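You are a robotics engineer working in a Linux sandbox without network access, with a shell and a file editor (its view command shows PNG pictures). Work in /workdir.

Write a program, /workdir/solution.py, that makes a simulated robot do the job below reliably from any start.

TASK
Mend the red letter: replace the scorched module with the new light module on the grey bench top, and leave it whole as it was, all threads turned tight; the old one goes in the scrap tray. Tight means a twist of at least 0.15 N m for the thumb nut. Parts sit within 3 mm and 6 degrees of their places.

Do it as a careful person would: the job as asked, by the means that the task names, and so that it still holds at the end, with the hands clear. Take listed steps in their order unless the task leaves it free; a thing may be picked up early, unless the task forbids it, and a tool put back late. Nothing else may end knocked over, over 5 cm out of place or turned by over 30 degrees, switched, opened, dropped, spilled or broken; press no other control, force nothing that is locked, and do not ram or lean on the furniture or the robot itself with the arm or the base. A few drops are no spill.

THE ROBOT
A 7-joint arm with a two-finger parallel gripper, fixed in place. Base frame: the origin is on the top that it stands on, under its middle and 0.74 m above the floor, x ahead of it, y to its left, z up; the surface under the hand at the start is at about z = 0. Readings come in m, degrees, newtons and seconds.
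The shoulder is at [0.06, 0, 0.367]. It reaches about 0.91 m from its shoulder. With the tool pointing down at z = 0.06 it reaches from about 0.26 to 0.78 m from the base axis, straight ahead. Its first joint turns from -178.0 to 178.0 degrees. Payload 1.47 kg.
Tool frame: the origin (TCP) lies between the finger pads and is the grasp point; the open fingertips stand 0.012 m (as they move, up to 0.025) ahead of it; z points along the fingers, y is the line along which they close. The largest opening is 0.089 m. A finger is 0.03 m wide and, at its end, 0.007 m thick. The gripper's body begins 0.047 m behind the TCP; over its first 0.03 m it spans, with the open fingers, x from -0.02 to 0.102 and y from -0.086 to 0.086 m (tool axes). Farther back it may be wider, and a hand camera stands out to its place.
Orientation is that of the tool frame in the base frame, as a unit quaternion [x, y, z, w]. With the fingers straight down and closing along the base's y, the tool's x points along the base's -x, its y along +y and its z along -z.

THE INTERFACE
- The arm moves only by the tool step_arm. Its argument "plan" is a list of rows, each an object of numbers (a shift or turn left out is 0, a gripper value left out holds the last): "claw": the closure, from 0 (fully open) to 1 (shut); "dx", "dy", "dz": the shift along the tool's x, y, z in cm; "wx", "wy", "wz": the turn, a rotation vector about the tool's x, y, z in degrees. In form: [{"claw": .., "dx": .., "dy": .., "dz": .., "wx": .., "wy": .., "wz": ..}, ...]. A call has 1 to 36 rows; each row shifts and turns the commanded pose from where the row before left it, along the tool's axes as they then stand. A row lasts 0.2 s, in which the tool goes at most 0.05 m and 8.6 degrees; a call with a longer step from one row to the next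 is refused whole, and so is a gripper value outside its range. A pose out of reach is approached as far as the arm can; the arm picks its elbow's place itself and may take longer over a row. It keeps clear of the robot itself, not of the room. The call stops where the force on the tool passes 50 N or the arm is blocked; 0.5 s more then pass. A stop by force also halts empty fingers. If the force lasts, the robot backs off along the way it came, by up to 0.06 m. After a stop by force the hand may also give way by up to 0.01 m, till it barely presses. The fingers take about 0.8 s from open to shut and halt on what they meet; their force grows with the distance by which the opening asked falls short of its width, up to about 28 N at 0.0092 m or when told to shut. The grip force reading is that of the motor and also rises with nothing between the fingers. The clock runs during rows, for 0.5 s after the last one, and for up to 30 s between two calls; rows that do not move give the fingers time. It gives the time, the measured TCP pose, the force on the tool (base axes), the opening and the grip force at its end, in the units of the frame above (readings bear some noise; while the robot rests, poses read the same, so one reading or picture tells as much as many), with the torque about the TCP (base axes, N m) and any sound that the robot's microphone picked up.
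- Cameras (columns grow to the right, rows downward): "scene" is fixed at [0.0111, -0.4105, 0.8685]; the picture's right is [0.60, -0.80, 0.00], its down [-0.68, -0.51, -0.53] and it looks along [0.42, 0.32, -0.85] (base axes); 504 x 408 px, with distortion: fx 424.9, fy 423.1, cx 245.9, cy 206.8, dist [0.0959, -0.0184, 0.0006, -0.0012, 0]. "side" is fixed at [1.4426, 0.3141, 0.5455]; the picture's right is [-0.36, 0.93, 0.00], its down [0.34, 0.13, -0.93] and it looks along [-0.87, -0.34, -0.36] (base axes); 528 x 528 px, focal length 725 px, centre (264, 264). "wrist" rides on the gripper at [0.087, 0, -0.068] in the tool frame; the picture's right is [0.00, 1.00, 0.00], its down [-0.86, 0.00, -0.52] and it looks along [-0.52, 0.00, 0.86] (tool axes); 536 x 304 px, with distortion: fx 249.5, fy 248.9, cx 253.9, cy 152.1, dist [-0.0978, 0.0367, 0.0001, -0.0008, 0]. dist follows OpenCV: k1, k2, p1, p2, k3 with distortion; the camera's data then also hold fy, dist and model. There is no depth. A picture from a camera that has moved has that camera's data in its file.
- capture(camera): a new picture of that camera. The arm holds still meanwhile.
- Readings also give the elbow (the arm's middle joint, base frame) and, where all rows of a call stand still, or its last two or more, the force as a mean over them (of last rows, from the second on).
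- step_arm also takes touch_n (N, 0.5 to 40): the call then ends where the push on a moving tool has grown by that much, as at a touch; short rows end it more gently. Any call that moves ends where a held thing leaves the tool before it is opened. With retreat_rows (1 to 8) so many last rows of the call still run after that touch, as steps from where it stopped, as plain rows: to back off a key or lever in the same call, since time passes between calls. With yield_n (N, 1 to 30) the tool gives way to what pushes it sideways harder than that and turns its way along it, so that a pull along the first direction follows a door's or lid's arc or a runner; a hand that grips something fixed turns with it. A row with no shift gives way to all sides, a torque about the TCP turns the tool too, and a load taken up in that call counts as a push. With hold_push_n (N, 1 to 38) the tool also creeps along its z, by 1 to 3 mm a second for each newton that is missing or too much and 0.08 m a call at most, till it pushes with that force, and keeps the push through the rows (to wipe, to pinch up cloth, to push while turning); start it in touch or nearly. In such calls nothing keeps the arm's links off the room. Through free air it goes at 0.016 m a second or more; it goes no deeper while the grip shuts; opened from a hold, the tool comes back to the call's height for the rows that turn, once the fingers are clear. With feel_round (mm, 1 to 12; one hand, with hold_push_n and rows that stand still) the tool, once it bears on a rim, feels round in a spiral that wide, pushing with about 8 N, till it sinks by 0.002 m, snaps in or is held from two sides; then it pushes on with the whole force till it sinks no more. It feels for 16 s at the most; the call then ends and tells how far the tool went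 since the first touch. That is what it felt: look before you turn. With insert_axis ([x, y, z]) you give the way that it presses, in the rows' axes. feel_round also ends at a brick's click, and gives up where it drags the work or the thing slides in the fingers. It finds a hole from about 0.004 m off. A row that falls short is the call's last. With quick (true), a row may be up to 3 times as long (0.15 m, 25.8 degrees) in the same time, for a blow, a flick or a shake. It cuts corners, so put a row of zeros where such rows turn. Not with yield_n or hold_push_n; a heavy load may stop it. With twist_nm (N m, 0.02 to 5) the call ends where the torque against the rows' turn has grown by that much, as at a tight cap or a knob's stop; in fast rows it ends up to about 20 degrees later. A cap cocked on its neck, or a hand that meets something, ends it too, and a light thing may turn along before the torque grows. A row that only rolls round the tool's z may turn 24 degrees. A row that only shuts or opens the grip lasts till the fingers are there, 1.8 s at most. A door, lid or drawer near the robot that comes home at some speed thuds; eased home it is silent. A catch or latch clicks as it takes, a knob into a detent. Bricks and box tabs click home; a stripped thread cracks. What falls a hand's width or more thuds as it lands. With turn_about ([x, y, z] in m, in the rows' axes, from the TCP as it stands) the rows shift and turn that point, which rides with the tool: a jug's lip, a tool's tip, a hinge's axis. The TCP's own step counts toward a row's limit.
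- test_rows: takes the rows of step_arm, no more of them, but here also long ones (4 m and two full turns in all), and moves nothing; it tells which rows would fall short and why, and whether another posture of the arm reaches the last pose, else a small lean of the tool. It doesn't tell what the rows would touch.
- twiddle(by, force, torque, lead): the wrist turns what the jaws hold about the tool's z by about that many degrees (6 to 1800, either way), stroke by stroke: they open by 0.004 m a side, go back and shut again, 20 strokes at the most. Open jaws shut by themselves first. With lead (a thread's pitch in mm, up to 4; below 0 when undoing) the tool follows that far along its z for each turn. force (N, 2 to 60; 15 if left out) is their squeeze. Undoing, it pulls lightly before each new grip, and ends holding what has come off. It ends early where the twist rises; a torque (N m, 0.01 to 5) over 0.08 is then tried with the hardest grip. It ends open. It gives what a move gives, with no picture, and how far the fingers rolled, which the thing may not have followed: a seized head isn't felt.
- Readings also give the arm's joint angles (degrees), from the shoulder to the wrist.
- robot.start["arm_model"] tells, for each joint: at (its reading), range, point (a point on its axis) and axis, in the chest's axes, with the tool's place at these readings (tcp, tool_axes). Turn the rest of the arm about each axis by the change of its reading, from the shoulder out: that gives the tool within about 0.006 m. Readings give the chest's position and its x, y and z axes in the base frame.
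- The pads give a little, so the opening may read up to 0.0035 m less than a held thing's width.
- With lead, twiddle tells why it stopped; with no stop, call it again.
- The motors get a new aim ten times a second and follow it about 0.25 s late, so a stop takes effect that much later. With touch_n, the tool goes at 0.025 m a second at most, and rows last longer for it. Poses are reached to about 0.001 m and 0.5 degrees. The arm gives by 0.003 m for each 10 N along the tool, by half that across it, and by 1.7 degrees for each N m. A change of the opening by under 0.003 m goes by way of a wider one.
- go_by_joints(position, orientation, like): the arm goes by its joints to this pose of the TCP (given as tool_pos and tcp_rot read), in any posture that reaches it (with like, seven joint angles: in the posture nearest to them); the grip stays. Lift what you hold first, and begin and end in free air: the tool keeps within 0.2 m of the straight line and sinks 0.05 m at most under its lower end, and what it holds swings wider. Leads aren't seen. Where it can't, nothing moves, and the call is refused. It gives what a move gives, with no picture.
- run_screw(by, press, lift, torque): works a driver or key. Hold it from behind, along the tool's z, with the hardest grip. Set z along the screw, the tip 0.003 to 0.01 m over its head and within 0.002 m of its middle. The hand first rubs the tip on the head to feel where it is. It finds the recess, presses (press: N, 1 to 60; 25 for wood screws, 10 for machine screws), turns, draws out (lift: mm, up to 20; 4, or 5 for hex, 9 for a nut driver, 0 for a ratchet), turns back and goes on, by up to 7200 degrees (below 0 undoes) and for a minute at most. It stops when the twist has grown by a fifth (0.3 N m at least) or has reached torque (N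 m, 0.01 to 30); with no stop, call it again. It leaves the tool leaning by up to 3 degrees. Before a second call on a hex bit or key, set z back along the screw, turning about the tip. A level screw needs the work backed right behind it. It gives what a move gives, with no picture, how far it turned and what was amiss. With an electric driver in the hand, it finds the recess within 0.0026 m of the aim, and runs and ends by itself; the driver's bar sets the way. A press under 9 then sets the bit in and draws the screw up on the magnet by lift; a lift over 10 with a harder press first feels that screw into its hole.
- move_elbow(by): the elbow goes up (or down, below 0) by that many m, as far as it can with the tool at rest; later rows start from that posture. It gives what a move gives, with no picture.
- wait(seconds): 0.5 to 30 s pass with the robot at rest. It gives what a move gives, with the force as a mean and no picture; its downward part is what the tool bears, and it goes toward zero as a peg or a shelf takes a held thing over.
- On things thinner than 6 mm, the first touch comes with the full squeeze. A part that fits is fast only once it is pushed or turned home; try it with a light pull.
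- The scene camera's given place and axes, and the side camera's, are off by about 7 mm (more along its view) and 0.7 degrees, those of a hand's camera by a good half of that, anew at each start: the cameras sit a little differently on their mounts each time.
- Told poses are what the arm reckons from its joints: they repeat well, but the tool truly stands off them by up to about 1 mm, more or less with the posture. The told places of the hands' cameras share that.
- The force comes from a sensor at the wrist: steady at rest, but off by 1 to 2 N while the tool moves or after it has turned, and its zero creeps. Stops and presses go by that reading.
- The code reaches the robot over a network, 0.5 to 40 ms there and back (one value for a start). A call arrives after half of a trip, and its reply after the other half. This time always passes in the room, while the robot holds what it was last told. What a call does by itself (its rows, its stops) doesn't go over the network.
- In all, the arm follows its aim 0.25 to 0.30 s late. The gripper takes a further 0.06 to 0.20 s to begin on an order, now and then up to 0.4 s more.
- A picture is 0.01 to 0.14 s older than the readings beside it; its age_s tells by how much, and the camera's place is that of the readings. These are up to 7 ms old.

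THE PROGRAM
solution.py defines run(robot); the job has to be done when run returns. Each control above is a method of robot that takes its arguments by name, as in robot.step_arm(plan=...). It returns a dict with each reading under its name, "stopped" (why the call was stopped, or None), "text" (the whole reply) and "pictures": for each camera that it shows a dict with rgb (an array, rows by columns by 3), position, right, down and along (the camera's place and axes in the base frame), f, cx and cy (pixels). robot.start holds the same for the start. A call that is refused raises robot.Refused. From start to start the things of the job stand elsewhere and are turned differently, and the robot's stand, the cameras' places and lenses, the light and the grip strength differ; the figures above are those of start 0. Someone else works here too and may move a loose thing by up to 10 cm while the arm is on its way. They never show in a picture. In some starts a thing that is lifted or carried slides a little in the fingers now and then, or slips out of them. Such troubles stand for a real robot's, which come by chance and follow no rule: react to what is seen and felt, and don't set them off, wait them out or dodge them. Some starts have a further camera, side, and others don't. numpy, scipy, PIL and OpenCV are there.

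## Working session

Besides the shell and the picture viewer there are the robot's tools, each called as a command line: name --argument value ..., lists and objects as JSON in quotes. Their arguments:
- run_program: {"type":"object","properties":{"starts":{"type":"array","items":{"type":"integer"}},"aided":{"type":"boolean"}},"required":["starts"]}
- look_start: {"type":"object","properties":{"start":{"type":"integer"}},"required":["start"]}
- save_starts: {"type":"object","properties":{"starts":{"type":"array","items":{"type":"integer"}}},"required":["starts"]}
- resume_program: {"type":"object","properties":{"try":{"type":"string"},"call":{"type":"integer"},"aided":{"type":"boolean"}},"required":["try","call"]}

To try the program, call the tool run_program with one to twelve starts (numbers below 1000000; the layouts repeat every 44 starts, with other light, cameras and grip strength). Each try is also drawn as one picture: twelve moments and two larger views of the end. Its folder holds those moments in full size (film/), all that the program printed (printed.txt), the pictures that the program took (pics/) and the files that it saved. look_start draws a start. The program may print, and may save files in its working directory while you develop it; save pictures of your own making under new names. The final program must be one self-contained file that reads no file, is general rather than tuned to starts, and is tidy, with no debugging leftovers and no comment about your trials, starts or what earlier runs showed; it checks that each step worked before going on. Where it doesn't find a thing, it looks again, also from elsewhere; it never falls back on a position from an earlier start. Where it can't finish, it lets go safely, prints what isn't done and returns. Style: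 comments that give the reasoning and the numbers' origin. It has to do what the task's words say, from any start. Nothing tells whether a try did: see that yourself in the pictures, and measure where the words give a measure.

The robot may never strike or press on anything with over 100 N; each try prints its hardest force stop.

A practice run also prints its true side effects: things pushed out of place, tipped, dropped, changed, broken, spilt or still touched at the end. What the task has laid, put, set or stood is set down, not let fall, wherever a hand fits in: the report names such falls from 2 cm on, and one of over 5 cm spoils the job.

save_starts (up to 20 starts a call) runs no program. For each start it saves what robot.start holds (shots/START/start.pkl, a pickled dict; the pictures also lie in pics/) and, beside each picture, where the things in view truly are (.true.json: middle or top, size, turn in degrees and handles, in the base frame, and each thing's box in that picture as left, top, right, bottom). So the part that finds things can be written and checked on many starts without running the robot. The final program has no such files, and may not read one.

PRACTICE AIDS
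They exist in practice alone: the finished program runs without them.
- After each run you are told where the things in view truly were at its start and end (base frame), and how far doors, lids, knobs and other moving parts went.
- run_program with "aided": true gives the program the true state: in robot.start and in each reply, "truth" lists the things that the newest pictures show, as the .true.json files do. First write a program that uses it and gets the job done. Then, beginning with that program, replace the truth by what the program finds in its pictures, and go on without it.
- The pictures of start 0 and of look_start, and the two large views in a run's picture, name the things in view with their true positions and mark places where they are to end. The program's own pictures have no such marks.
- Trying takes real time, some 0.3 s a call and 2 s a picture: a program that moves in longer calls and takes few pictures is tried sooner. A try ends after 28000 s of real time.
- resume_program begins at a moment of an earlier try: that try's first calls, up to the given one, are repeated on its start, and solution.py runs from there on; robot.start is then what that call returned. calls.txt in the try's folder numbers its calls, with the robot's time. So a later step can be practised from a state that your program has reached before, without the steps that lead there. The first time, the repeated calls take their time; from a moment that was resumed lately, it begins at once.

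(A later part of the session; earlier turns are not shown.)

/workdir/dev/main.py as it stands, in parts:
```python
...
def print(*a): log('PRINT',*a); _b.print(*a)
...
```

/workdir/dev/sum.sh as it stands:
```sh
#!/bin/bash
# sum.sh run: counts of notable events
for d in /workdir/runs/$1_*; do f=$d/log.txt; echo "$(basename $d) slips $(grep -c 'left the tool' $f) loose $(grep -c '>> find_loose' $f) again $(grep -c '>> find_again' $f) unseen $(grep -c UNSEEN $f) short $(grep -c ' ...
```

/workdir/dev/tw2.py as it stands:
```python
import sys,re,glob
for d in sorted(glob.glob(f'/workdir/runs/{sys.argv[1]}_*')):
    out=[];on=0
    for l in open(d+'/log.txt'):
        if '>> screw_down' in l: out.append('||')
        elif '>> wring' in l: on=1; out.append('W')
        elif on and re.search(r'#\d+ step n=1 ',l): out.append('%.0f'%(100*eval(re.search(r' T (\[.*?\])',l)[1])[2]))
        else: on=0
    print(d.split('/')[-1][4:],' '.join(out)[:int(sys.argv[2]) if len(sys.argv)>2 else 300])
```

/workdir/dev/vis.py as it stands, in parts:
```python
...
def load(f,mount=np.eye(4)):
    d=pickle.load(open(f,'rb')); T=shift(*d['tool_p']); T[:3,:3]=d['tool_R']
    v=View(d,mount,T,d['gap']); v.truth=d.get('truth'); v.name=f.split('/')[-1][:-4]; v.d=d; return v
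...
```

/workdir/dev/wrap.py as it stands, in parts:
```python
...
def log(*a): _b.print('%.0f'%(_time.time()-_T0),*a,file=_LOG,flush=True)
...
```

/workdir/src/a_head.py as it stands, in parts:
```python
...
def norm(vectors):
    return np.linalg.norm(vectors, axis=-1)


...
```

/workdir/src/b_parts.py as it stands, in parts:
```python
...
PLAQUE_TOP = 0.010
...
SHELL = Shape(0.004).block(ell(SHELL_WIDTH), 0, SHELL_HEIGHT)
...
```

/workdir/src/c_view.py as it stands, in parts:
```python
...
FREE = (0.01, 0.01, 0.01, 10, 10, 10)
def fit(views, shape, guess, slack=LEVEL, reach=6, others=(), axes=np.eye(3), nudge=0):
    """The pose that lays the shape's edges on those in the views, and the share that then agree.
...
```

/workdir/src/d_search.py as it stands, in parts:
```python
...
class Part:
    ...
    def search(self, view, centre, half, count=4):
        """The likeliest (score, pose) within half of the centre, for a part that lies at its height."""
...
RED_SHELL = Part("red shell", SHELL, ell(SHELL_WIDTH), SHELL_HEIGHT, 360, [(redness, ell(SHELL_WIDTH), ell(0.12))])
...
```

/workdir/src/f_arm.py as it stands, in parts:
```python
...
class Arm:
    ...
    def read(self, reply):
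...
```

```bash
cd /workdir; dev/sum.sh 033; python dev/tw2.py 033 | awk '{print $1, $NF}' | tr '\n' ' '; echo; sed -e 's/ q \[[^]]*\]//' -e 's/, /,/g' -e 's/ F \[.*//' runs/033_start418/log.txt | grep -v "cap wrist\|plan_" | cut -c1-150 | head -60
```

```text
033_start400 slips 0 loose 1 again 2 unseen 2 short 0 refused 1 fetch 11 insert 5 rub 2 heard  maxF 12
033_start401 slips 0 loose 0 again 0 unseen 0 short 0 refused 0 fetch 10 insert 5 rub 0 heard  maxF 10
033_start402 slips 1 loose 1 again 0 unseen 0 short 0 refused 0 fetch 11 insert 5 rub 1 heard  maxF 21
033_start405 slips 0 loose 0 again 0 unseen 0 short 0 refused 0 fetch 10 insert 5 rub 1 heard  maxF 12
033_start406 slips 0 loose 0 again 0 unseen 0 short 0 refused 0 fetch 10 insert 5 rub 1 heard  maxF 5
033_start409 slips 0 loose 1 again 1 unseen 1 short 0 refused 0 fetch 10 insert 5 rub 2 heard  maxF 14
033_start410 slips 0 loose 0 again 0 unseen 0 short 0 refused 0 fetch 10 insert 5 rub 0 heard  maxF 6
033_start412 slips 0 loose 0 again 0 unseen 0 short 0 refused 1 fetch 10 insert 5 rub 2 heard  maxF 8
033_start413 slips 0 loose 1 again 2 unseen 2 short 0 refused 0 fetch 11 insert 5 rub 0 heard  maxF 5
033_start415 slips 0 loose 0 again 0 unseen 0 short 0 refused 0 fetch 10 insert 5 rub 2 heard  maxF 10
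033_start418 slips 0 loose 0 again 0 unseen 0 short 0 refused 0 fetch 0 insert 0 rub 0 heard  maxF 5
033_start424 slips 1 loose 1 again 0 unseen 0 short 0 refused 1 fetch 7 insert 0 rub 0 heard  maxF 11
start400 5 start401 26 start402 25 start405 4 start406 26 start409 27 start410 27 start412 25 start413 26 start415 26 start418 start418 start424 start424 
0 >> survey
2 #1 step n=4 t1 (254.8 -364.2 340.1 y179.9 t0.2)
2 >> letter_candidates
2    search red shell 0.75(290.0 -165.0 10.0 y179.8 t0.0) 0.32(200.0 -350.0 10.0 y47.4 t0.0) 0.9s
3    search red shell 0.71(250.0 -170.0 10.0 y179.8 t0.0) 1.0s
4    search red shell 0.76(275.0 -165.0 10.0 y179.8 t0.0) 1.0s
12 #2 step n=26 t9 (274.4 -165.2 340.3 y-0.3 t0.3)
14    search red shell 0.83(260.0 -165.0 10.0 y179.8 t0.0) 0.31(205.0 -355.0 10.0 y54.9 t0.0) 0.2s
14    fit ['SHELL'] (260.0 -165.0 10.0 y179.8 t0.0) -> (260.0 -164.0 10.0 y-179.9 t0.0) 0.57
14    fit ['SHELL'] (205.0 -355.0 10.0 y54.9 t0.0) -> (205.8 -355.9 10.0 y55.1 t0.0) 0.29
15 #4 step n=4 t11 (290.2 -164.6 339.7 y0.1 t0.3)
17    search red shell 0.82(260.0 -165.0 10.0 y179.8 t0.0) 0.32(205.0 -350.0 10.0 y57.4 t0.0) 0.2s
17    fit ['SHELL'] (260.0 -165.0 10.0 y179.8 t0.0) -> (259.3 -164.1 10.0 y-179.2 t0.0) 0.49
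17    fit ['SHELL'] (205.0 -350.0 10.0 y57.4 t0.0) -> (205.1 -349.5 10.0 y57.0 t0.0) 0.31
19 #6 step n=9 t13 (250.2 -170.1 340.9 y45.0 t0.1)
21    search red shell 0.53(260.0 -160.0 10.0 y179.8 t0.0) 0.32(345.0 -410.0 10.0 y-90.3 t0.0) 0.2s
21    fit ['SHELL'] (260.0 -160.0 10.0 y179.8 t0.0) -> (260.5 -160.0 10.0 y-178.8 t0.0) 0.49
21    fit ['SHELL'] (345.0 -410.0 10.0 y-90.3 t0.0) -> (347.6 -409.6 10.0 y-89.3 t0.0) 0.34
23 #8 step n=10 t16 (440.4 0.8 338.9 y45.0 t0.3)
26 #10 cap scene
29 #11 cap side
29    search red shell 0.77(270.0 -155.0 10.0 y179.8 t0.0) 0.39(210.0 -410.0 10.0 y134.8 t0.0) 0.5s
30    search red shell 0.68(290.0 -165.0 10.0 y179.8 t0.0) 0.32(200.0 -350.0 10.0 y47.4 t0.0) 0.5s
30    search red shell 0.76(275.0 -165.0 10.0 y179.8 t0.0) 0.5s
33 #12 step n=9 t20 (269.8 -155.9 339.6 y45.0 t0.1)
35    search red shell 0.66(260.0 -160.0 10.0 y179.8 t0.0) 0.33(340.0 -410.0 10.0 y-90.3 t0.0) 0.6s
35    fit ['SHELL'] (260.0 -160.0 10.0 y179.8 t0.0) -> (260.1 -159.5 10.0 y-178.7 t0.0) 0.49
35    fit ['SHELL'] (340.0 -410.0 10.0 y-90.3 t0.0) -> (341.9 -409.9 10.0 y-89.3 t0.0) 0.41
37 #14 step n=4 t22 (275.3 -164.3 339.6 y45.0 t0.1)
40    search red shell 0.67(260.0 -160.0 10.0 y179.8 t0.0) 0.33(340.0 -410.0 10.0 y-90.3 t0.0) 0.2s
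40    fit ['SHELL'] (260.0 -160.0 10.0 y179.8 t0.0) -> (260.7 -159.4 10.0 y-179.3 t0.0) 0.45
40    fit ['SHELL'] (340.0 -410.0 10.0 y-90.3 t0.0) -> (340.9 -410.1 10.0 y-89.2 t0.0) 0.38
42 #16 step n=4 t24 (290.0 -165.0 340.7 y45.0 t0.1)
43    search red shell 0.71(260.0 -160.0 10.0 y179.8 t0.0) 0.33(340.0 -410.0 10.0 y-90.3 t0.0) 0.2s
43    fit ['SHELL'] (260.0 -160.0 10.0 y179.8 t0.0) -> (259.6 -159.2 10.0 y-179.9 t0.0) 0.55
43    fit ['SHELL'] (340.0 -410.0 10.0 y-90.3 t0.0) -> (341.0 -409.9 10.0 y-89.2 t0.0) 0.36
45 #18 step n=7 t26 (303.7 -291.6 339.3 y45.0 t0.5)
48 #20 cap scene
50 #21 cap side
50    search red shell 0.28(185.0 -375.0 10.0 y-120.3 t0.0) 0.28(255.0 -170.0 10.0 y-177.7 t0.0) 0.5s
51    search red shell 0.75(290.0 -165.0 10.0 y179.8 t0.0) 0.32(200.0 -350.0 10.0 y47.4 t0.0) 0.5s
51    search red shell 0.76(275.0 -165.0 10.0 y179.8 t0.0) 0.5s
54 #22 step n=7 t30 (275.7 -164.6 339.6 y45.0 t0.2)
56    search red shell 0.67(260.0 -160.0 10.0 y179.8 t0.0) 0.33(340.0 -410.0 10.0 y-90.3 t0.0) 0.2s
56    fit ['SHELL'] (260.0 -160.0 10.0 y179.8 t0.0) -> (261.2 -159.2 10.0 y-179.5 t0.0) 0.42
56    fit ['SHELL'] (340.0 -410.0 10.0 y-90.3 t0.0) -> (340.9 -409.7 10.0 y-89.3 t0.0) 0.36
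58 #24 step n=4 t32 (289.9 -165.3 340.5 y45.0 t0.2)
60    search red shell 0.71(260.0 -160.0 10.0 y179.8 t0.0) 0.33(340.0 -410.0 10.0 y-90.3 t0.0) 0.2s
60    fit ['SHELL'] (260.0 -160.0 10.0 y179.8 t0.0) -> (259.7 -159.5 10.0 y-179.9 t0.0) 0.55
60    fit ['SHELL'] (340.0 -410.0 10.0 y-90.3 t0.0) -> (341.5 -410.1 10.0 y-89.2 t0.0) 0.38
64 #26 step n=15 t36 (305.2 291.2 339.3 y44.8 t0.2)
68 #28 cap scene
69 #29 cap side
70    search red shell 0.36(265.0 -130.0 10.0 y-177.7 t0.0) 0.9s
71    search red shell 0.75(285.0 -165.0 10.0 y179.8 t0.0) 0.32(200.0 -350.0 10.0 y47.4 t0.0) 1.1s
72    search red shell 0.76(275.0 -165.0 10.0 y179.8 t0.0) 0.5s
77 #30 step n=15 t41 (275.7 -165.8 340.9 y45.0 t0.3)
79    search red shell 0.67(260.0 -160.0 10.0 y179.8 t0.0) 0.32(340.0 -410.0 10.0 y-90.3 t0.0) 0.2s
79    fit ['SHELL'] (260.0 -160.0 10.0 y179.8 t0.0) -> (261.6 -159.2 10.0 y-179.6 t0.0) 0.44
79    fit ['SHELL'] (340.0 -410.0 10.0 y-90.3 t0.0) -> (340.9 -409.8 10.0 y-89.4 t0.0) 0.37
```

View /workdir/runs/033_start418/film.png

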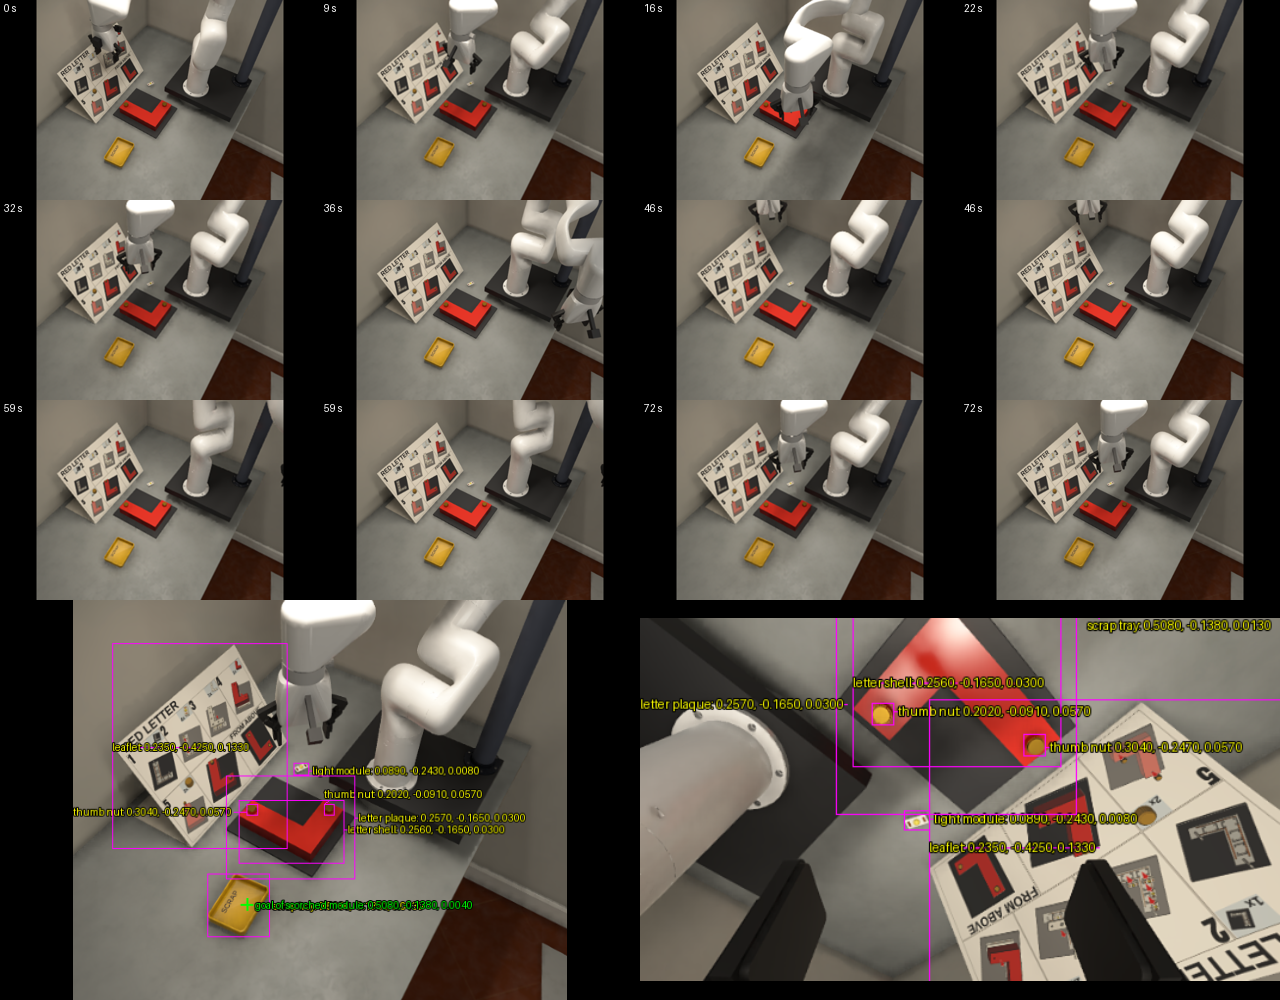

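```bash
cd /workdir && cat > dev/g4.py <<'EOF'
__name__='x'
exec(open('/workdir/dev/vis.py').read())
for f in sorted(glob.glob('runs/033_start418/s_*.pkl'))[:9]+sorted(glob.glob('runs/03[013]*/s_0003.pkl')):
    v=load(f)
    if v.d['cam']!='wrist': continue
    out=[]
    for s,h in RED_SHELL.search(v,(*v.tool[:2,3],PLAQUE_TOP),0.35,2):
        p,q=fit([v],SHELL,h); p2,q2=fit([v],SHELL,h,FREE); p3,q3=fit([v],SHELL,h,(0.02,0.02,0.01,1e-4,1e-4,10))
        out.append('%.2f L%.2f F%.2f Z%.2f dz %.0f'%(s,q,q2,q3,(p3[2,3]-PLAQUE_TOP)*1e3))
    print(f[9:],' | '.join(out))
EOF
python dev/g4.py; python - <<'EOF'
import pickle,glob,numpy as np
from scipy.spatial.transform import Rotation as R
M=np.array([pickle.load(open(f,'rb')) for f in glob.glob('/workdir/runs/0[23]*/mount.pkl')])
print(np.percentile(np.hstack([M[:,:3,3]*1e3,R.from_matrix(M[:,:3,:3]).as_rotvec(degrees=True)]),[0,16,50,84,100],axis=0).round(1))
EOF
```

```text
start418/s_0003.pkl 0.83 L0.57 F0.94 Z0.77 dz 10 | 0.31 L0.34 F0.29 Z0.32 dz -1
start418/s_0005.pkl 0.83 L0.35 F0.79 Z0.96 dz 10 | 0.32 L0.27 F0.32 Z0.32 dz -5
start418/s_0007.pkl 0.53 L0.49 F1.00 Z1.00 dz 10 | 0.32 L0.33 F0.39 Z0.40 dz -10
start418/s_0009.pkl 0.77 L0.39 F0.40 Z0.42 dz -6
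start418/s_0013.pkl 0.66 L0.51 F1.00 Z1.00 dz 12 | 0.33 L0.39 F0.39 Z0.39 dz -0
start418/s_0015.pkl 0.67 L0.44 F0.99 Z0.99 dz 10 | 0.33 L0.37 F0.38 Z0.39 dz 1
start418/s_0017.pkl 0.71 L0.55 F0.95 Z0.93 dz 9 | 0.33 L0.36 F0.37 Z0.37 dz 1
start292/s_0003.pkl 0.51 L0.83 F0.94 Z0.86 dz -2 | 0.28 L0.19 F0.23 Z0.19 dz -3
start352/s_0003.pkl 0.58 L0.76 F0.93 Z0.85 dz 8
start355/s_0003.pkl 0.79 L0.79 F1.00 Z1.00 dz 6 | 0.26 L0.22 F0.25 Z0.22 dz -0
start357/s_0003.pkl 0.71 L0.94 F1.00 Z1.00 dz -3
start359/s_0003.pkl 0.69 L0.80 F0.95 Z0.88 dz 3 | 0.35 L0.41 F0.44 Z0.36 dz 14
start360/s_0003.pkl 0.59 L0.84 F1.00 Z0.84 dz -1 | 0.32 L0.20 F0.23 Z0.20 dz 5
start362/s_0003.pkl 0.73 L0.89 F0.90 Z0.87 dz -0 | 0.25 L0.18 F0.17 Z0.17 dz -6
start363/s_0003.pkl 0.75 L0.92 F0.97 Z0.95 dz 3
start364/s_0003.pkl 0.52 L0.86 F0.93 Z0.85 dz 1 | 0.31 L0.21 F0.22 Z0.22 dz 2
start366/s_0003.pkl 0.54 L0.55 F0.93 Z0.92 dz 8 | 0.30 L0.39 F0.44 Z0.40 dz -4
start367/s_0003.pkl 0.62 L0.71 F1.00 Z0.97 dz -8 | 0.31 L0.35 F0.34 Z0.34 dz -0
start368/s_0003.pkl 0.80 L0.92 F0.92 Z0.92 dz -0
start369/s_0003.pkl 0.54 L0.49 F0.99 Z0.78 dz 7 | 0.33 L0.38 F0.38 Z0.38 dz 5
start370/s_0003.pkl 0.79 L0.95 F0.95 Z0.95 dz -1 | 0.25 L0.35 F0.37 Z0.38 dz 4
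start372/s_0003.pkl 0.72 L0.71 F0.80 Z0.71 dz 4 | 0.37 L0.24 F0.25 Z0.24 dz -9
start377/s_0003.pkl 0.60 L0.92 F0.97 Z0.96 dz 2 | 0.30 L0.15 F0.20 Z0.21 dz -9
start378/s_0003.pkl 0.79 L0.86 F0.95 Z0.84 dz 2 | 0.26 L0.22 F0.25 Z0.21 dz -2
start382/s_0003.pkl 0.79 L0.71 F0.94 Z0.96 dz 6 | 0.25 L0.18 F0.20 Z0.19 dz 4
start385/s_0003.pkl 0.70 L0.76 F0.95 Z0.96 dz 6 | 0.27 L0.35 F0.37 Z0.37 dz 3
start386/s_0003.pkl 0.76 L0.60 F0.83 Z0.72 dz -10 | 0.31 L0.23 F0.35 Z0.24 dz 4
start388/s_0003.pkl 0.71 L0.96 F0.96 Z0.97 dz 1 | 0.27 L0.23 F0.28 Z0.25 dz -2
start393/s_0003.pkl 0.80 L0.89 F0.95 Z0.95 dz 6 | 0.27 L0.18 F0.17 Z0.20 dz -3
start394/s_0003.pkl 0.58 L1.00 F1.00 Z1.00 dz 3 | 0.29 L0.19 F0.23 Z0.22 dz 6
start401/s_0003.pkl 0.72 L0.90 F0.99 Z0.97 dz 6
start402/s_0003.pkl 0.70 L1.00 F1.00 Z0.99 dz 2 | 0.31 L0.30 F0.32 Z0.27 dz -1
start405/s_0003.pkl 0.57 L0.48 F0.50 Z0.49 dz -4 | 0.32 L0.33 F0.30 Z0.35 dz 1
start406/s_0003.pkl 0.78 L1.00 F1.00 Z1.00 dz 3
start409/s_0003.pkl 0.57 L1.00 F1.00 Z1.00 dz -2 | 0.30 L0.33 F0.33 Z0.35 dz -10
start410/s_0003.pkl 0.80 L0.96 F0.99 Z0.94 dz 1 | 0.31 L0.22 F0.28 Z0.23 dz 7
start412/s_0003.pkl 0.48 L0.61 F1.00 Z0.83 dz 5 | 0.29 L0.29 F0.44 Z0.43 dz -28
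start413/s_0003.pkl 0.75 L0.60 F1.00 Z1.00 dz 10 | 0.28 L0.39 F0.38 Z0.40 dz 3
start415/s_0003.pkl 0.79 L0.95 F0.99 Z0.94 dz -2 | 0.26 L0.18 F0.20 Z0.19 dz -5
start418/s_0003.pkl 0.83 L0.57 F0.94 Z0.77 dz 10 | 0.31 L0.34 F0.29 Z0.32 dz -1
start424/s_0003.pkl 0.52 L0.88 F0.96 Z0.95 dz 5 | 0.30 L0.32 F0.37 Z0.29 dz 0
[[ -4.3  -8.1 -17.   -0.6  -0.6  -0.7]
 [ -2.7  -2.1  -4.4  -0.2  -0.3  -0.2]
 [  0.1   0.4  -0.    0.   -0.1   0.1]
 [  2.3   2.5   4.6   0.3   0.2   0.3]
 [  6.7   4.9   9.2   0.7   0.5   0.7]]
```

```bash
cd /workdir && python dev/tw2.py 033 | grep "start400\|start405" | cut -c1-900; cat dev/tw2.py
```

```text
start400 || W 8 12 16 12 10 1 17 18 18 22 29 || W 9 11 -1 3 14 14 16 4 20 3 20 22 8 15 5
start405 || W 2 2 3 2 2 4 3 4 5 5 6 6 6 7 7 W 0 3 1 3 4 4 4 4 4 6 6 6 7 7 8 W 2 2 3 2 4 4 4 4 5 4 6 6 6 6 8 W 1 3 4 3 3 3 4 5 5 6 7 6 7 6 8 W 4 3 3 4 3 5 4 6 5 6 6 5 8 7 8 W 1 3 4 3 4 4 4 6 5 6 7 6 7 6 8 W 2 3 4 4 4 5 5 4 6 6 6 7 6 7 7 W 2 2 2 4 4 4 4 4 6 5 5 6 7 7 8 W 2 3 3 3 3 4 5 5 6 6 7 6 7 7 8 W 3 1 2 4
import sys,re,glob
for d in sorted(glob.glob(f'/workdir/runs/{sys.argv[1]}_*')):
    out=[];on=0
    for l in open(d+'/log.txt'):
        if '>> screw_down' in l: out.append('||')
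        elif '>> wring' in l: on=1; out.append('W')
        elif on and re.search(r'#\d+ step n=1 ',l): out.append('%.0f'%(100*eval(re.search(r' T (\[.*?\])',l)[1])[2]))
        else: on=0
    print(d.split('/')[-1][4:],' '.join(out)[:int(sys.argv[2]) if len(sys.argv)>2 else 300])
```

```bash
cd /workdir && python dev/tw2.py 033 3000 | grep "start405" | sed 's/ W /\n/g' | awk '{printf "%s(%d) ", $NF, NF}'; echo; f=runs/033_start405/log.txt; n=$(grep -n ">> screw_down" $f | head -1 | cut -d: -f1); sed -n "$n,+60p" $f | grep -v "step n=1 " | sed -e 's/, /,/g' -e "s/{'stopped': .stopped in row \([0-9]*\).*/STOP\1/" | cut -c1-190 | head -16; grep -n "F \[[^]]*[12][0-9]\.[0-9]" runs/033_start402/log.txt | sed -e 's/ q \[[^]]*\]//' | cut -c1-150 | head
```

```text
||(2) 7(15) 8(15) 8(15) 8(15) 8(15) 8(15) 7(15) 8(15) 8(15) 9(15) 8(15) 7(15) 7(15) 8(15) 7(15) 9(15) 7(15) 13(15) ||(11) 8(15) 6(15) 7(15) 8(15) 6(15) 6(15) 8(15) 6(15) 6(15) 6(15) 6(15) 8(15) 8(15) 7(15) 5(15) 6(15) 25(11) 
964 >> screw_down
969 #307 step twist_nm=0.1 n=5 t520 (397.7 402.2 83.6 y125.9 t0.1) F [-1.3,-1.6,-2.2] T [0.04,-0.28,0.06] g22.8/28 q [25,37,25,114,-27,35,-57] STOP4
975 #308 step n=5 t523 (398.0 402.6 83.5 y179.7 t0.3) F [0.0,0.4,-0.2] T [0.0,-0.02,0.01] g22.8/28 q [16,40,35,113,-38,38,-104] 
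975 >> wring
1024 #324 step n=4 t537 (397.7 402.4 83.7 y179.5 t0.3) F [0.9,1.0,-0.1] T [-0.01,-0.01,0.02] g22.8/28 q [16,40,36,114,-38,38,-104] 
1031 #325 step twist_nm=0.1 n=9 t539 (397.0 401.7 83.3 y100.6 t0.3) F [-2.4,-2.0,-2.9] T [0.13,-0.4,0.08] g22.8/28 q [29,36,21,115,-23,33,-35] STOP5
1035 #326 step n=6 t542 (396.6 402.0 83.3 y179.7 t0.4) F [0.0,0.7,0.0] T [0.0,-0.01,0.01] g22.8/28 q [15,41,36,114,-39,38,-104] 
1035 >> wring
1078 #342 step n=4 t556 (396.8 401.9 83.3 y179.5 t0.3) F [0.0,-0.3,0.2] T [-0.01,0.0,0.02] g22.8/29 q [15,41,36,113,-39,38,-103] 
1087 #343 step twist_nm=0.1 n=9 t558 (397.4 402.2 82.9 y89.8 t0.2) F [-2.9,-1.4,-3.2] T [0.14,-0.45,0.1] g22.8/28 q [30,36,20,115,-21,33,-25] STOP6
1091 #344 step n=6 t561 (397.5 401.9 82.8 y179.8 t0.1) F [0.0,-0.9,0.2] T [-0.03,0.01,0.02] g22.8/28 q [14,41,37,113,-39,39,-104] 
1091 >> wring
1132 #360 step n=4 t575 (397.4 401.7 83.1 y179.7 t0.0) F [0.3,0.7,0.0] T [-0.02,0.01,0.01] g22.8/28 q [14,41,37,113,-39,39,-103] 
1139 #361 step twist_nm=0.1 n=9 t577 (397.4 401.7 82.8 y82.9 t0.2) F [-2.9,-2.0,-3.2] T [0.13,-0.46,0.09] g22.8/28 q [31,35,19,115,-20,33,-19] STOP6
1144 #362 step n=7 t580 (397.7 401.4 83.1 y179.7 t0.3) F [0.1,0.3,0.3] T [0.0,-0.03,0.03] g22.8/28 q [14,41,37,113,-40,38,-103] 
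1144 >> wring
825:1635 #464 step twist_nm=0.1 n=4 t821 (202.2 -140.5 82.0 y-29.8 t0.2) F [-3.6, 2.3, 14.1] T [0.05, 0.01, -0.03] g22.4/28 
826:1642 #465 step n=5 t824 (202.2 -139.9 82.3 y30.3 t0.2) F [-3.9, 2.4, 14.1] T [0.13, 0.11, -0.03] g22.4/28 
830:1661 #469 step n=5 t833 (202.7 -139.5 82.1 y30.4 t0.1) F [-1.1, 2.0, 10.9] T [0.02, 0.01, -0.04] g22.4/28 
834:1681 #473 step n=5 t840 (202.6 -139.4 81.5 y30.4 t0.0) F [-4.9, 3.6, 18.4] T [0.08, 0.03, -0.03] g22.4/28 
836:1692 #475 step n=5 t845 (202.2 -140.0 81.3 y30.3 t0.0) F [-2.8, 3.8, 12.9] T [0.21, -0.07, 0.0] g22.0/28 
837:1699 #476 step twist_nm=0.1 n=4 t846 (202.8 -140.3 80.7 y-29.7 t0.1) F [-4.8, 2.5, 19.4] T [0.09, 0.06, -0.01] g22.0/28 
843:1735 #482 step twist_nm=0.1 n=4 t859 (202.0 -140.3 80.5 y-29.7 t0.3) F [-5.2, 2.0, 17.7] T [0.07, 0.04, -0.03] g22.0/27 
846:1749 #485 step n=5 t866 (201.9 -139.4 80.8 y30.4 t0.2) F [-3.6, 3.4, 18.3] T [0.07, 0.11, -0.04] g22.0/28 
848:1759 #487 step n=5 t870 (202.4 -139.4 80.8 y30.5 t0.0) F [-4.0, 2.4, 18.2] T [0.2, 0.05, -0.03] g22.4/28 
849:1765 #488 step twist_nm=0.1 n=4 t872 (202.2 -139.5 79.9 y-29.8 t0.2) F [-3.8, 2.6, 18.7] T [0.11, 0.02, -0.03] g22.0/28 
```

```bash
cd /workdir && f=runs/033_start424/log.txt; n=$(grep -n ">> fit_new_module" $f | head -1 | cut -d: -f1); sed -n "$n,\$p" $f | grep -v "cap wrist" | sed -e 's/, /,/g' -e 's/ F \[[^]]*\] T \[[^]]*\]//' | cut -c1-170 | head -50
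```

```text
1002 >> fit_new_module
1002 >> find_on_bench light moduleNone
1002 >> bench_views
1003    search light module 0.53(196.7 -142.5 -0.0 y127.4 t0.0) 0.50(232.7 -216.5 -0.0 y162.1 t0.0) 0.8s
1003    search light module 0.70(12.7 -210.5 -0.0 y104.2 t0.0) 0.55(186.7 -136.5 -0.0 y167.9 t0.0) 0.53(228.7 -218.5 -0.0 y86.9 t0.0) 0.8s
1004    search light module 0.53(186.7 -140.5 -0.0 y162.1 t0.0) 0.47(226.7 -212.5 -0.0 y86.9 t0.0) 0.42(12.7 -212.5 -0.0 y75.3 t0.0) 0.8s
1005    search light module 0.68(14.7 -212.5 -0.0 y104.2 t0.0) 0.51(188.7 -136.5 -0.0 y98.4 t0.0) 0.47(230.7 -214.5 -0.0 y86.9 t0.0) 0.8s
1008 #284 step n=4 t507 (626.8 -20.2 105.2 y-8.7 t0.3) g31.9/0 q [-2,37,0,104,0,39,7] 
1009    plan_rows n24 cost 0.69 worst 0.00 opt 7 0.4s
1013 #285 step n=21 t512 (-4.2 -283.4 149.7 y81.2 t0.3) g31.9/0 q [-56,-18,-52,164,-29,31,-163] 
1014    search light module 0.76(14.7 -212.5 -0.0 y92.7 t0.0) 0.1s
1014    fit ['MODULE'] (14.7 -212.5 -0.0 y92.7 t0.0) -> (14.0 -211.8 -0.0 y95.0 t0.0) 1.00
1014 >> transfer light module(14.0 -211.8 -0.0 y95.0 t0.0) letter(256.7 -114.5 -0.0 y179.8 t0.0)
1014 >> fetch light module(14.0 -211.8 -0.0 y95.0 t0.0)
1014 >> pick light module(14.0 -211.8 -0.0 y95.0 t0.0)
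1014 >> grasp light module(14.0 -211.8 -0.0 y95.0 t0.0)
1014    plan_rows n2 cost 111.72 worst 9.96 opt 1 0.1s
1015    plan_joints cost 113.50 worst 9.96 opt 1 [-78. -22. -22. 139.  -9.  63.  -9.] 1.1s
1017    plan_joints cost 113.98 worst 9.96 opt 1 [-108.  -39.    5.  161.    4.   58.  -21.] 1.1s
1018    plan_joints cost 113.52 worst 9.96 opt 1 [-93. -38.  -7. 143.  -4.  75. -13.] 1.1s
1019    plan_joints cost 116.76 worst 13.21 opt 1 [-127.  -35.   19.  135.   11.   78.  -28.] 1.1s
1020    plan_joints cost 114.81 worst 11.32 opt 1 [-84. -27. -16. 139.  -8.  67. -10.] 1.2s
1020 >> pick light module(14.0 -211.8 -0.0 y95.0 t0.0)
1020 >> grasp light module(14.0 -211.8 -0.0 y95.0 t0.0)
1022    plan_rows n144 cost 2.98 worst 1.70 opt 36 1.3s
1024    plan_joints cost 3.95 worst 0.75 opt 55 [ -17.   50. -111.  124.   43.   95.  -16.] 1.8s
1035 #287 step n=36 t530 (-22.1 -216.2 90.6 y-175.1 t24.5) g31.9/0 q [-78,4,-43,162,39,37,17] 
1036 #288 step n=4 t531 (-7.2 -214.4 63.6 y-174.8 t28.1) g31.9/0 q [-83,14,-35,159,55,40,5] 
1036 #289 test_rows {'n': 2} {}
1037 #290 step n=1 t532 (-7.2 -214.3 63.6 y-174.8 t28.1) g49.9/0 q [-83,14,-35,159,55,40,4] 
1038    confirm light module (14.0 -211.8 -0.0 y95.0 t0.0) -> (14.1 -212.2 -0.0 y95.1 t0.0) share 0.98 
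1039 #292 step n=3 t534 (-5.1 -214.3 59.6 y-175.1 t28.1) g49.9/0 q [-83,16,-34,159,56,40,4] 
1041 #293 step touch_n=4 n=9 t536 (11.5 -212.2 28.5 y-175.1 t28.1) g49.9/0 q [-84,24,-28,157,69,39,-4] 
1041 >> shut_on
1042 #294 step n=1 t537 (11.0 -212.7 28.8 y-175.1 t28.2) g36.1/28 q [-84,24,-28,157,69,39,-5] 
1043 #295 step n=1 t538 (11.1 -212.7 28.8 y-175.1 t28.2) g36.1/28 q [-84,24,-28,157,69,39,-5] 
1044    fit ['MODULE'] (14.1 -212.2 -0.0 y95.0 t0.0) -> (14.5 -212.4 -0.0 y95.0 t0.0) 0.91
1047 #297 step n=10 t541 (-6.9 -213.9 63.7 y-175.1 t28.2) g36.1/28 q [-82,14,-36,159,54,40,5] 
1047 >> put_aside light module(-3.5 -213.6 34.9 y95.0 t0.0)
1047 >> set_down
1047 >> bring
1049 #298 step n=5 t542 (-29.3 -215.8 105.0 y-174.9 t22.5) g36.1/27 q [-80,-3,-44,164,28,35,26] 
1050    plan_rows n72 cost 0.78 worst 0.00 opt 22 0.8s
1053 #299 step n=17 t545 (154.8 -204.8 105.2 y-163.1 t21.9) g0.0/22 q [-52,-10,-25,173,47,25,42] {'stopped': 'stopped in row 7: the held thing left the tool; the commande
1053 >> let_go
1054 #300 step n=1 t546 (154.5 -204.8 105.1 y-163.2 t21.9) g14.1/0 q [-52,-10,-25,173,47,25,42] 
1055 #301 step n=4 t547 (146.2 -206.6 125.0 y-163.3 t20.0) g14.1/0 q [-61,-18,-21,175,30,28,55] 
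1055 >> find_loose light module(155.0 -204.6 76.2 y107.1 t6.3)
1056 #302 step n=1 t549 (146.2 -206.8 124.9 y-163.3 t20.0) g88.9/0 q [-61,-18,-21,175,30,28,55] 
1056 >> poses_of_small light module(155.0 -204.6 76.2 y107.1 t6.3)
```

View /workdir/runs/033_start424/film.png

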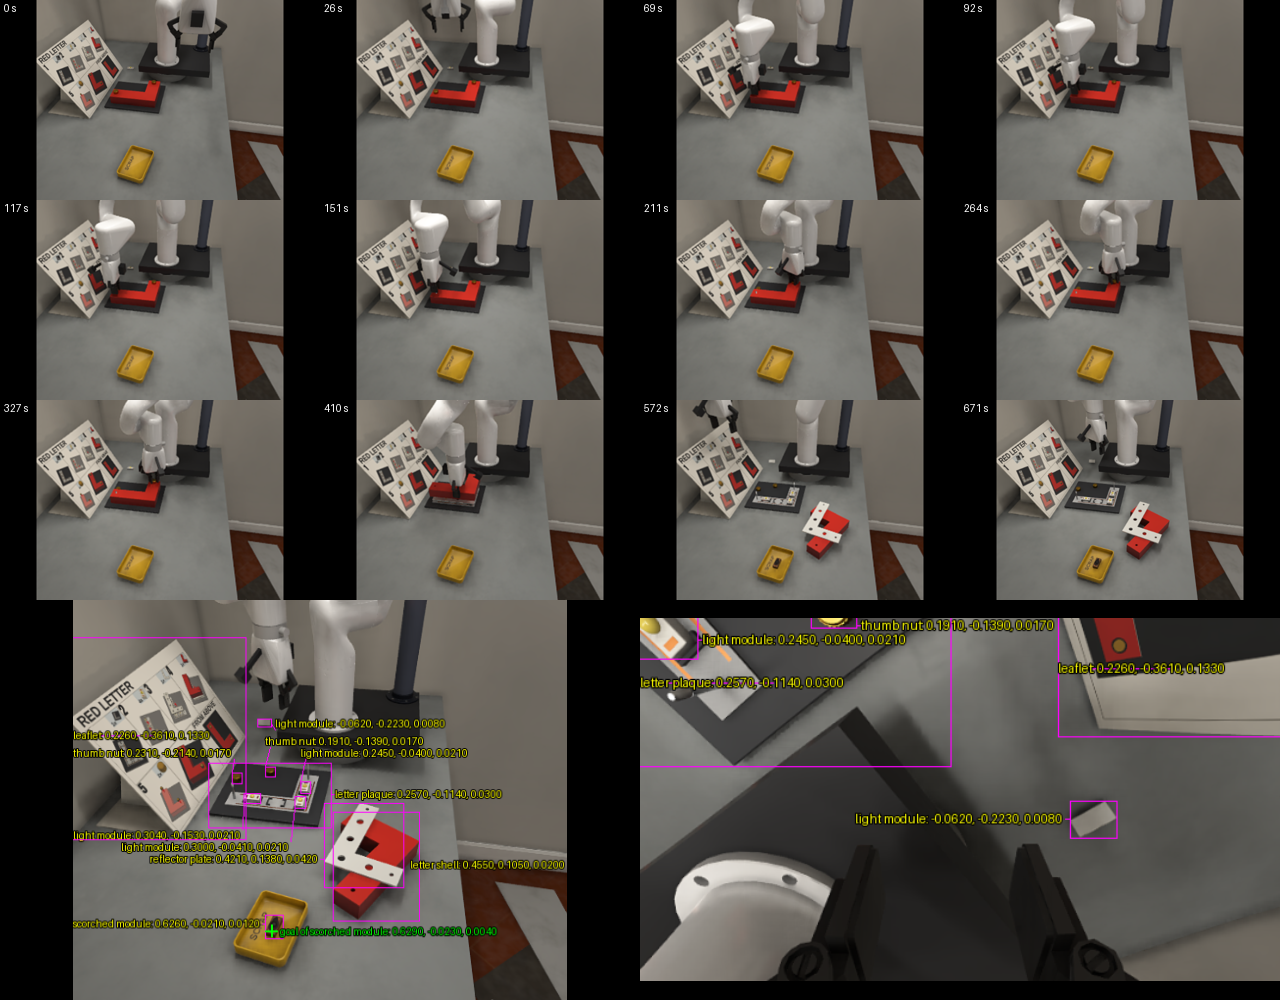

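```bash
cd /workdir && f=runs/033_start424/log.txt; n=$(grep -n "FOUND" $f | head -1 | cut -d: -f1); sed -n "$((n-4)),\$p" $f | grep -v "cap wrist" | sed -e 's/, /,/g' -e 's/ F \[[^]]*\] T \[[^]]*\]//' | cut -c1-150 | head -50
```

```text
1185    plan_joints cost 119.78 worst 13.52 opt 3 [ -25.   47. -117.  122. -139.  -86.   -8.] 1.4s
1187    plan_joints cost 119.80 worst 13.52 opt 3 [ -29.   47. -107.  124. -134.  -78.   -8.] 1.2s
1188    plan_joints cost 129.52 worst 23.28 opt 3 [ -34.   47. -104.  115. -134.  -83.   -5.] 1.1s
1190    fallen 5 [  33. -120.   44.] (7.3 -104.0 11.3 y0.4 t34.4) tilt 146 share 0.62
1190    FOUND light module (7.3 -104.0 11.3 y0.4 t34.4) tilt 146 mid [   7.48 -100.91    6.75]
1190 >> fetch light module(7.3 -104.0 11.3 y0.4 t34.4)
1190 >> pick light module(7.3 -104.0 11.3 y0.4 t34.4)
1190 >> grasp light module(7.3 -104.0 11.3 y0.4 t34.4)
1197 #339 step n=1 t662 (73.1 -144.9 165.1 y-32.6 t0.4) g37.6/0 q [37,24,-136,165,-152,-36,88] 
1198    plan_rows n72 cost 139.40 worst 30.62 opt 18 0.6s
1199    plan_joints cost 164.76 worst 51.21 opt 20 [ -66.  -16.  -59.  180.  -48.   30. -167.] 1.5s
1201    plan_joints cost 165.79 worst 51.21 opt 20 [ -43.   45.  -75.  163. -115.  -41.  -92.] 1.2s
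1202    plan_joints cost 165.66 worst 51.21 opt 20 [ -52.   33.  -67.  160. -129.  -31.  -78.] 1.2s
1203    plan_joints cost 165.99 worst 51.21 opt 20 [ -52.   33.  -67.  160. -129.  -31.  -78.] 1.4s
1204    plan_joints cost 167.21 worst 51.21 opt 20 [ -43.   45.  -75.  163. -115.  -41.  -92.] 1.3s
1205 PRINT Stopped,because the arm has no room for the move. Not done: fit the new module; put back the reflector plate; put back the shell; screw the
1205 >> give_up
1205 >> let_go
1210 #340 step n=1 t670 (73.1 -144.9 165.1 y-32.6 t0.4) g51.7/0 q [37,24,-136,165,-152,-36,88] 
1211 #341 step n=3 t671 (73.1 -144.9 165.1 y-32.6 t0.4) g51.7/0 q [37,24,-136,165,-152,-36,88] 
1211 END
```

```bash
cd /workdir && python dev/tw2.py 033 3000 | grep "start405" | sed 's/ W /\n/g' | sed -n '18,21p;36,40p'; f=runs/033_start402/log.txt; sed -n "806,836p" $f | sed -e 's/, /,/g' -e "s/{'stopped': .stopped in row \([0-9]*\).*/STOP\1/" -e 's/^[0-9]* //' | cut -c1-160
```

```text
2 1 3 2 3 4 5 4 5 4 6 5 5 7 7
2 2 1 -1 0 2 4 4 6 5 4 8 5 11 13
11 13 17 22 18 16 11 9 20 26 ||
1 3 4 3 3 6 5 6 4 6 7 6 6 7 8
2 3 2 1 5 0 4 1 4 4 4 4 6 6 6
11 15 16 20 20 16 19 13 9 17 25
   confirm letter (255.3 -214.7 -0.0 y-179.9 t0.0) -> (255.5 -214.2 -0.0 y-179.9 t0.0) share 1.00 
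>> insert
#448 step n=3 t785 (201.9 -140.0 107.4 y30.0 t0.4) F [0.31,-0.19,-0.33] T [0.05,0.04,0.0] g22.9/28 q [-2,-30,-66,178,-63,31,-37] 
#449 step touch_n=4 n=5 t787 (202.3 -141.1 89.2 y30.0 t0.1) F [0.0,0.2,-0.2] T [-0.01,0.01,0.0] g22.9/28 q [5,-16,-73,177,-64,17,-34] 
#450 step n=3 t788 (201.8 -140.0 88.8 y30.1 t0.2) F [-0.01,0.25,-0.31] T [-0.01,0.01,0.0] g22.9/28 q [5,-16,-73,177,-65,17,-34] 
#451 step touch_n=2 n=8 t790 (201.5 -139.5 83.4 y30.1 t0.1) F [-0.2,-0.7,-4.9] T [0.03,-0.06,-0.02] g22.9/28 q [8,-11,-75,177,-63,12,-34] STOP7
>> screw_down
#452 step twist_nm=0.1 n=3 t791 (201.8 -139.8 83.6 y0.5 t0.2) F [-0.5,0.4,-0.1] T [-0.03,0.02,-0.01] g22.9/28 q [4,-10,-69,178,-58,11,-8] 
#453 step n=4 t793 (201.8 -139.7 83.2 y30.4 t0.2) F [0.6,0.2,0.2] T [0.03,0.06,0.02] g22.9/28 q [8,-11,-74,177,-61,12,-36] 
#454 step twist_nm=0.1 n=4 t796 (201.8 -140.0 83.5 y-29.5 t0.2) F [-0.2,0.8,0.1] T [-0.12,0.05,-0.02] g22.9/28 q [-3,-8,-60,178,-52,10,18] 
#455 step n=5 t799 (202.0 -139.8 83.7 y30.3 t0.1) F [-0.1,0.8,0.0] T [0.1,0.05,0.02] g22.9/28 q [8,-12,-75,177,-64,13,-34] 
#456 step twist_nm=0.1 n=4 t800 (203.0 -139.7 82.8 y-29.7 t0.1) F [-0.3,0.6,0.2] T [0.02,0.08,0.01] g22.9/28 q [-1,-8,-62,178,-53,9,19] 
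#457 step n=5 t803 (202.8 -139.7 83.0 y30.5 t0.2) F [-2.1,1.8,7.0] T [0.08,-0.22,-0.01] g22.9/28 q [9,-11,-76,177,-62,12,-35] 
#458 step twist_nm=0.1 n=4 t805 (202.3 -139.3 83.1 y-29.8 t0.3) F [0.4,-0.2,0.0] T [-0.07,0.05,-0.01] g22.9/28 q [-2,-8,-61,178,-54,9,20] 
#459 step n=5 t808 (202.8 -140.1 82.9 y30.6 t0.0) F [0.0,0.9,0.0] T [0.02,0.08,0.03] g22.9/28 q [9,-11,-75,177,-62,12,-36] 
#460 step twist_nm=0.1 n=4 t811 (201.8 -139.8 82.4 y-29.7 t0.2) F [0.6,-0.7,-0.1] T [0.02,0.09,-0.02] g22.9/28 q [-2,-8,-62,178,-53,9,19] 
#461 step n=5 t814 (202.9 -140.2 83.0 y30.4 t0.2) F [0.1,1.0,-0.1] T [0.05,0.12,0.01] g22.9/27 q [9,-11,-75,177,-62,12,-35] 
#462 step twist_nm=0.1 n=4 t816 (202.2 -139.4 82.0 y-29.4 t0.3) F [0.8,-0.9,-0.1] T [-0.02,-0.01,0.0] g22.9/28 q [-2,-8,-62,178,-54,8,19] 
#463 step n=5 t820 (202.4 -139.9 83.0 y30.3 t0.2) F [-2.1,2.1,7.2] T [0.1,-0.1,-0.03] g22.4/28 q [9,-11,-76,177,-63,12,-35] 
#464 step twist_nm=0.1 n=4 t821 (202.2 -140.5 82.0 y-29.8 t0.2) F [-3.6,2.3,14.1] T [0.05,0.01,-0.03] g22.4/28 q [-1,-7,-63,178,-52,8,18] 
#465 step n=5 t824 (202.2 -139.9 82.3 y30.3 t0.2) F [-3.9,2.4,14.1] T [0.13,0.11,-0.03] g22.4/28 q [7,-10,-73,178,-59,10,-38] 
#466 step twist_nm=0.1 n=4 t826 (202.3 -139.9 81.9 y-29.8 t0.0) F [0.3,-0.7,-0.2] T [0.01,-0.01,0.0] g22.4/28 q [-4,-7,-59,179,-50,8,17] 
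#467 step n=5 t829 (202.5 -140.2 82.0 y30.3 t0.1) F [-0.7,0.7,-0.3] T [0.05,0.09,0.03] g22.4/28 q [8,-9,-74,177,-59,11,-37] 
#468 step twist_nm=0.1 n=4 t830 (202.3 -140.7 81.3 y-29.9 t0.1) F [0.8,-0.9,0.1] T [-0.03,0.03,-0.02] g22.4/28 q [-2,-7,-61,178,-51,8,17] 
#469 step n=5 t833 (202.7 -139.5 82.1 y30.4 t0.1) F [-1.1,2.0,10.9] T [0.02,0.01,-0.04] g22.4/28 q [8,-9,-74,177,-60,10,-36] 
#470 step twist_nm=0.1 n=4 t834 (202.7 -139.9 81.1 y-29.9 t0.1) F [0.6,-0.3,0.1] T [-0.02,-0.08,-0.02] g22.0/28 q [-2,-7,-61,178,-51,8,18] 
#471 step n=5 t836 (202.2 -139.6 81.4 y30.4 t0.2) F [-0.5,1.1,-0.8] T [0.03,0.1,0.03] g22.4/28 q [9,-9,-74,177,-60,10,-37] 
#472 step twist_nm=0.1 n=4 t838 (202.3 -139.9 81.0 y-29.5 t0.1) F [1.0,-0.3,0.3] T [-0.06,0.0,0.04] g22.4/28 q [-2,-7,-61,178,-51,8,17] 
#473 step n=5 t840 (202.6 -139.4 81.5 y30.4 t0.0) F [-4.9,3.6,18.4] T [0.08,0.03,-0.03] g22.4/28 q [9,-9,-74,177,-59,10,-37] 
#474 step twist_nm=0.1 n=4 t842 (202.4 -140.0 81.0 y-29.8 t0.1) F [1.1,-1.0,0.5] T [0.0,-0.04,0.01] g22.0/28 q [-2,-7,-61,178,-51,8,18] 
#475 step n=5 t845 (202.2 -140.0 81.3 y30.3 t0.0) F [-2.8,3.8,12.9] T [0.21,-0.07,0.0] g22.0/28 q [9,-9,-74,177,-59,10,-37] 
```

```bash
cd /workdir && f=runs/033_start424/log.txt; n=$(grep -n ">> find_loose" $f | head -1 | cut -d: -f1); sed -n "$n,\$p" $f | grep "blobs\|fallen\|poses_of_small\|cap wrist" | sed -e 's/  */ /g' -e 's/^[0-9]* //' | awk '/cap wrist/{printf "%s ",$1; next}{print}' | cut -c1-220; grep -n "left the tool" runs/033_start424/calls.txt | cut -c1-300; grep -h -B1 "left the tool" runs/0[23]*/log.txt | grep -c "left the"; python - <<'EOF'
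import glob,re,numpy as np
for f in sorted(glob.glob('/workdir/runs/0[23]*/log.txt')):
    L=open(f).read().split('\n'); prev=None
    for i,l in enumerate(L):
        m=re.search(r'#\d+ (step|go_b).*?\((\S+) (\S+) (\S+) y',l)
        if not m: continue
        p=np.array([float(m[k]) for k in (2,3)])
        if 'left the tool' in l:
            F=next((x for x in L[i:] if 'FOUND' in x),None)
            if F:
                g=re.search(r'FOUND (.*?) \((\S+) (\S+)',F); q=np.array([float(g[2]),float(g[3])])
                if np.linalg.norm(p-prev)>40: print(f[14:-8],g[1],re.search(r'n=\d+|go_b',l)[0],(re.search(r'row \d+',l) or [''])[0],'went %.0f; found from stop %.0f, from first %.0f'%(np.linalg.norm(p-prev),np.linalg.norm(q-p),np.linalg.norm(q-prev)))
        prev=p
EOF
```

```text
>> poses_of_small light module(155.0 -204.6 76.2 y107.1 t6.3)
#306 #310 #314 #319 blobs yellowness
blobs paleness [ 247. -106. 19.] [ 33. -120. 44.] [ 269. -272. 17.] [138. -63. -3.] [301. -93. 82.] [ 288. -286. -9.]
fallen 4 [ 247. -106. 19.] (269.3 -84.8 17.1 y91.5 t4.2) tilt 176 share 0.39
fallen 4 [ 33. -120. 44.] (7.3 -104.0 11.3 y0.4 t34.4) tilt 146 share 0.62
fallen 4 [138. -63. -3.] (147.1 -54.0 2.0 y70.3 t9.3) tilt 171 share 0.43
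fallen 4 [301. -93. 82.] (301.9 -98.7 84.1 y89.3 t41.3) tilt 41 share 0.55
fallen 4 [ 84. -54. 45.] (84.2 -53.7 36.6 y0.0 t0.0) tilt 0 share 0.00
fallen 4 [ 119. -131. 58.] (122.0 -117.2 48.4 y56.8 t3.2) tilt 3 share 0.30
fallen 4 [294. -49. 32.] (297.0 -42.1 16.0 y-0.4 t2.1) tilt 2 share 0.75
fallen 4 [ 261. -106. 79.] (259.9 -105.9 71.2 y1.9 t60.8) tilt 61 share 0.57
#321 #323 #325 #327 fallen 8 [294. -49. 32.] (295.9 -53.5 33.2 y0.0 t48.9) tilt 131 share 0.54
#338 fallen 5 [ 33. -120. 44.] (7.3 -104.0 11.3 y0.4 t34.4) tilt 146 share 0.62
29
022_start113 scorched module n=20 row 19 went 628; found from stop 76, from first 567
022_start113 light module n=11 row 11 went 273; found from stop 40, from first 233
022_start72 scorched module go_b  went 113; found from stop 131, from first 18
025_start113 reflector plate n=25 row 23 went 194; found from stop 72, from first 264
025_start41 red shell n=12 row 10 went 280; found from stop 201, from first 81
025_start72 light module go_b  went 44; found from stop 42, from first 2
028_start265 scorched module n=12 row 7 went 134; found from stop 49, from first 147
028_start283 reflector plate n=25 row 13 went 186; found from stop 72, from first 158
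031_start370 thumb nut n=6 row 6 went 76; found from stop 13, from first 73
031_start382 reflector plate n=25 row 24 went 251; found from stop 11, from first 259
032_start357 light module n=16 row 9 went 149; found from stop 101, from first 48
032_start377 red shell n=13 row 9 went 269; found from stop 48, from first 232
032_start382 light module n=15 row 15 went 255; found from stop 46, from first 210
032_start382 light module n=10 row 10 went 47; found from stop 86, from first 42
032_start385 scorched module n=13 row 7 went 187; found from stop 48, from first 140
033_start424 light module n=17 row 7 went 184; found from stop 179, from first 118
```

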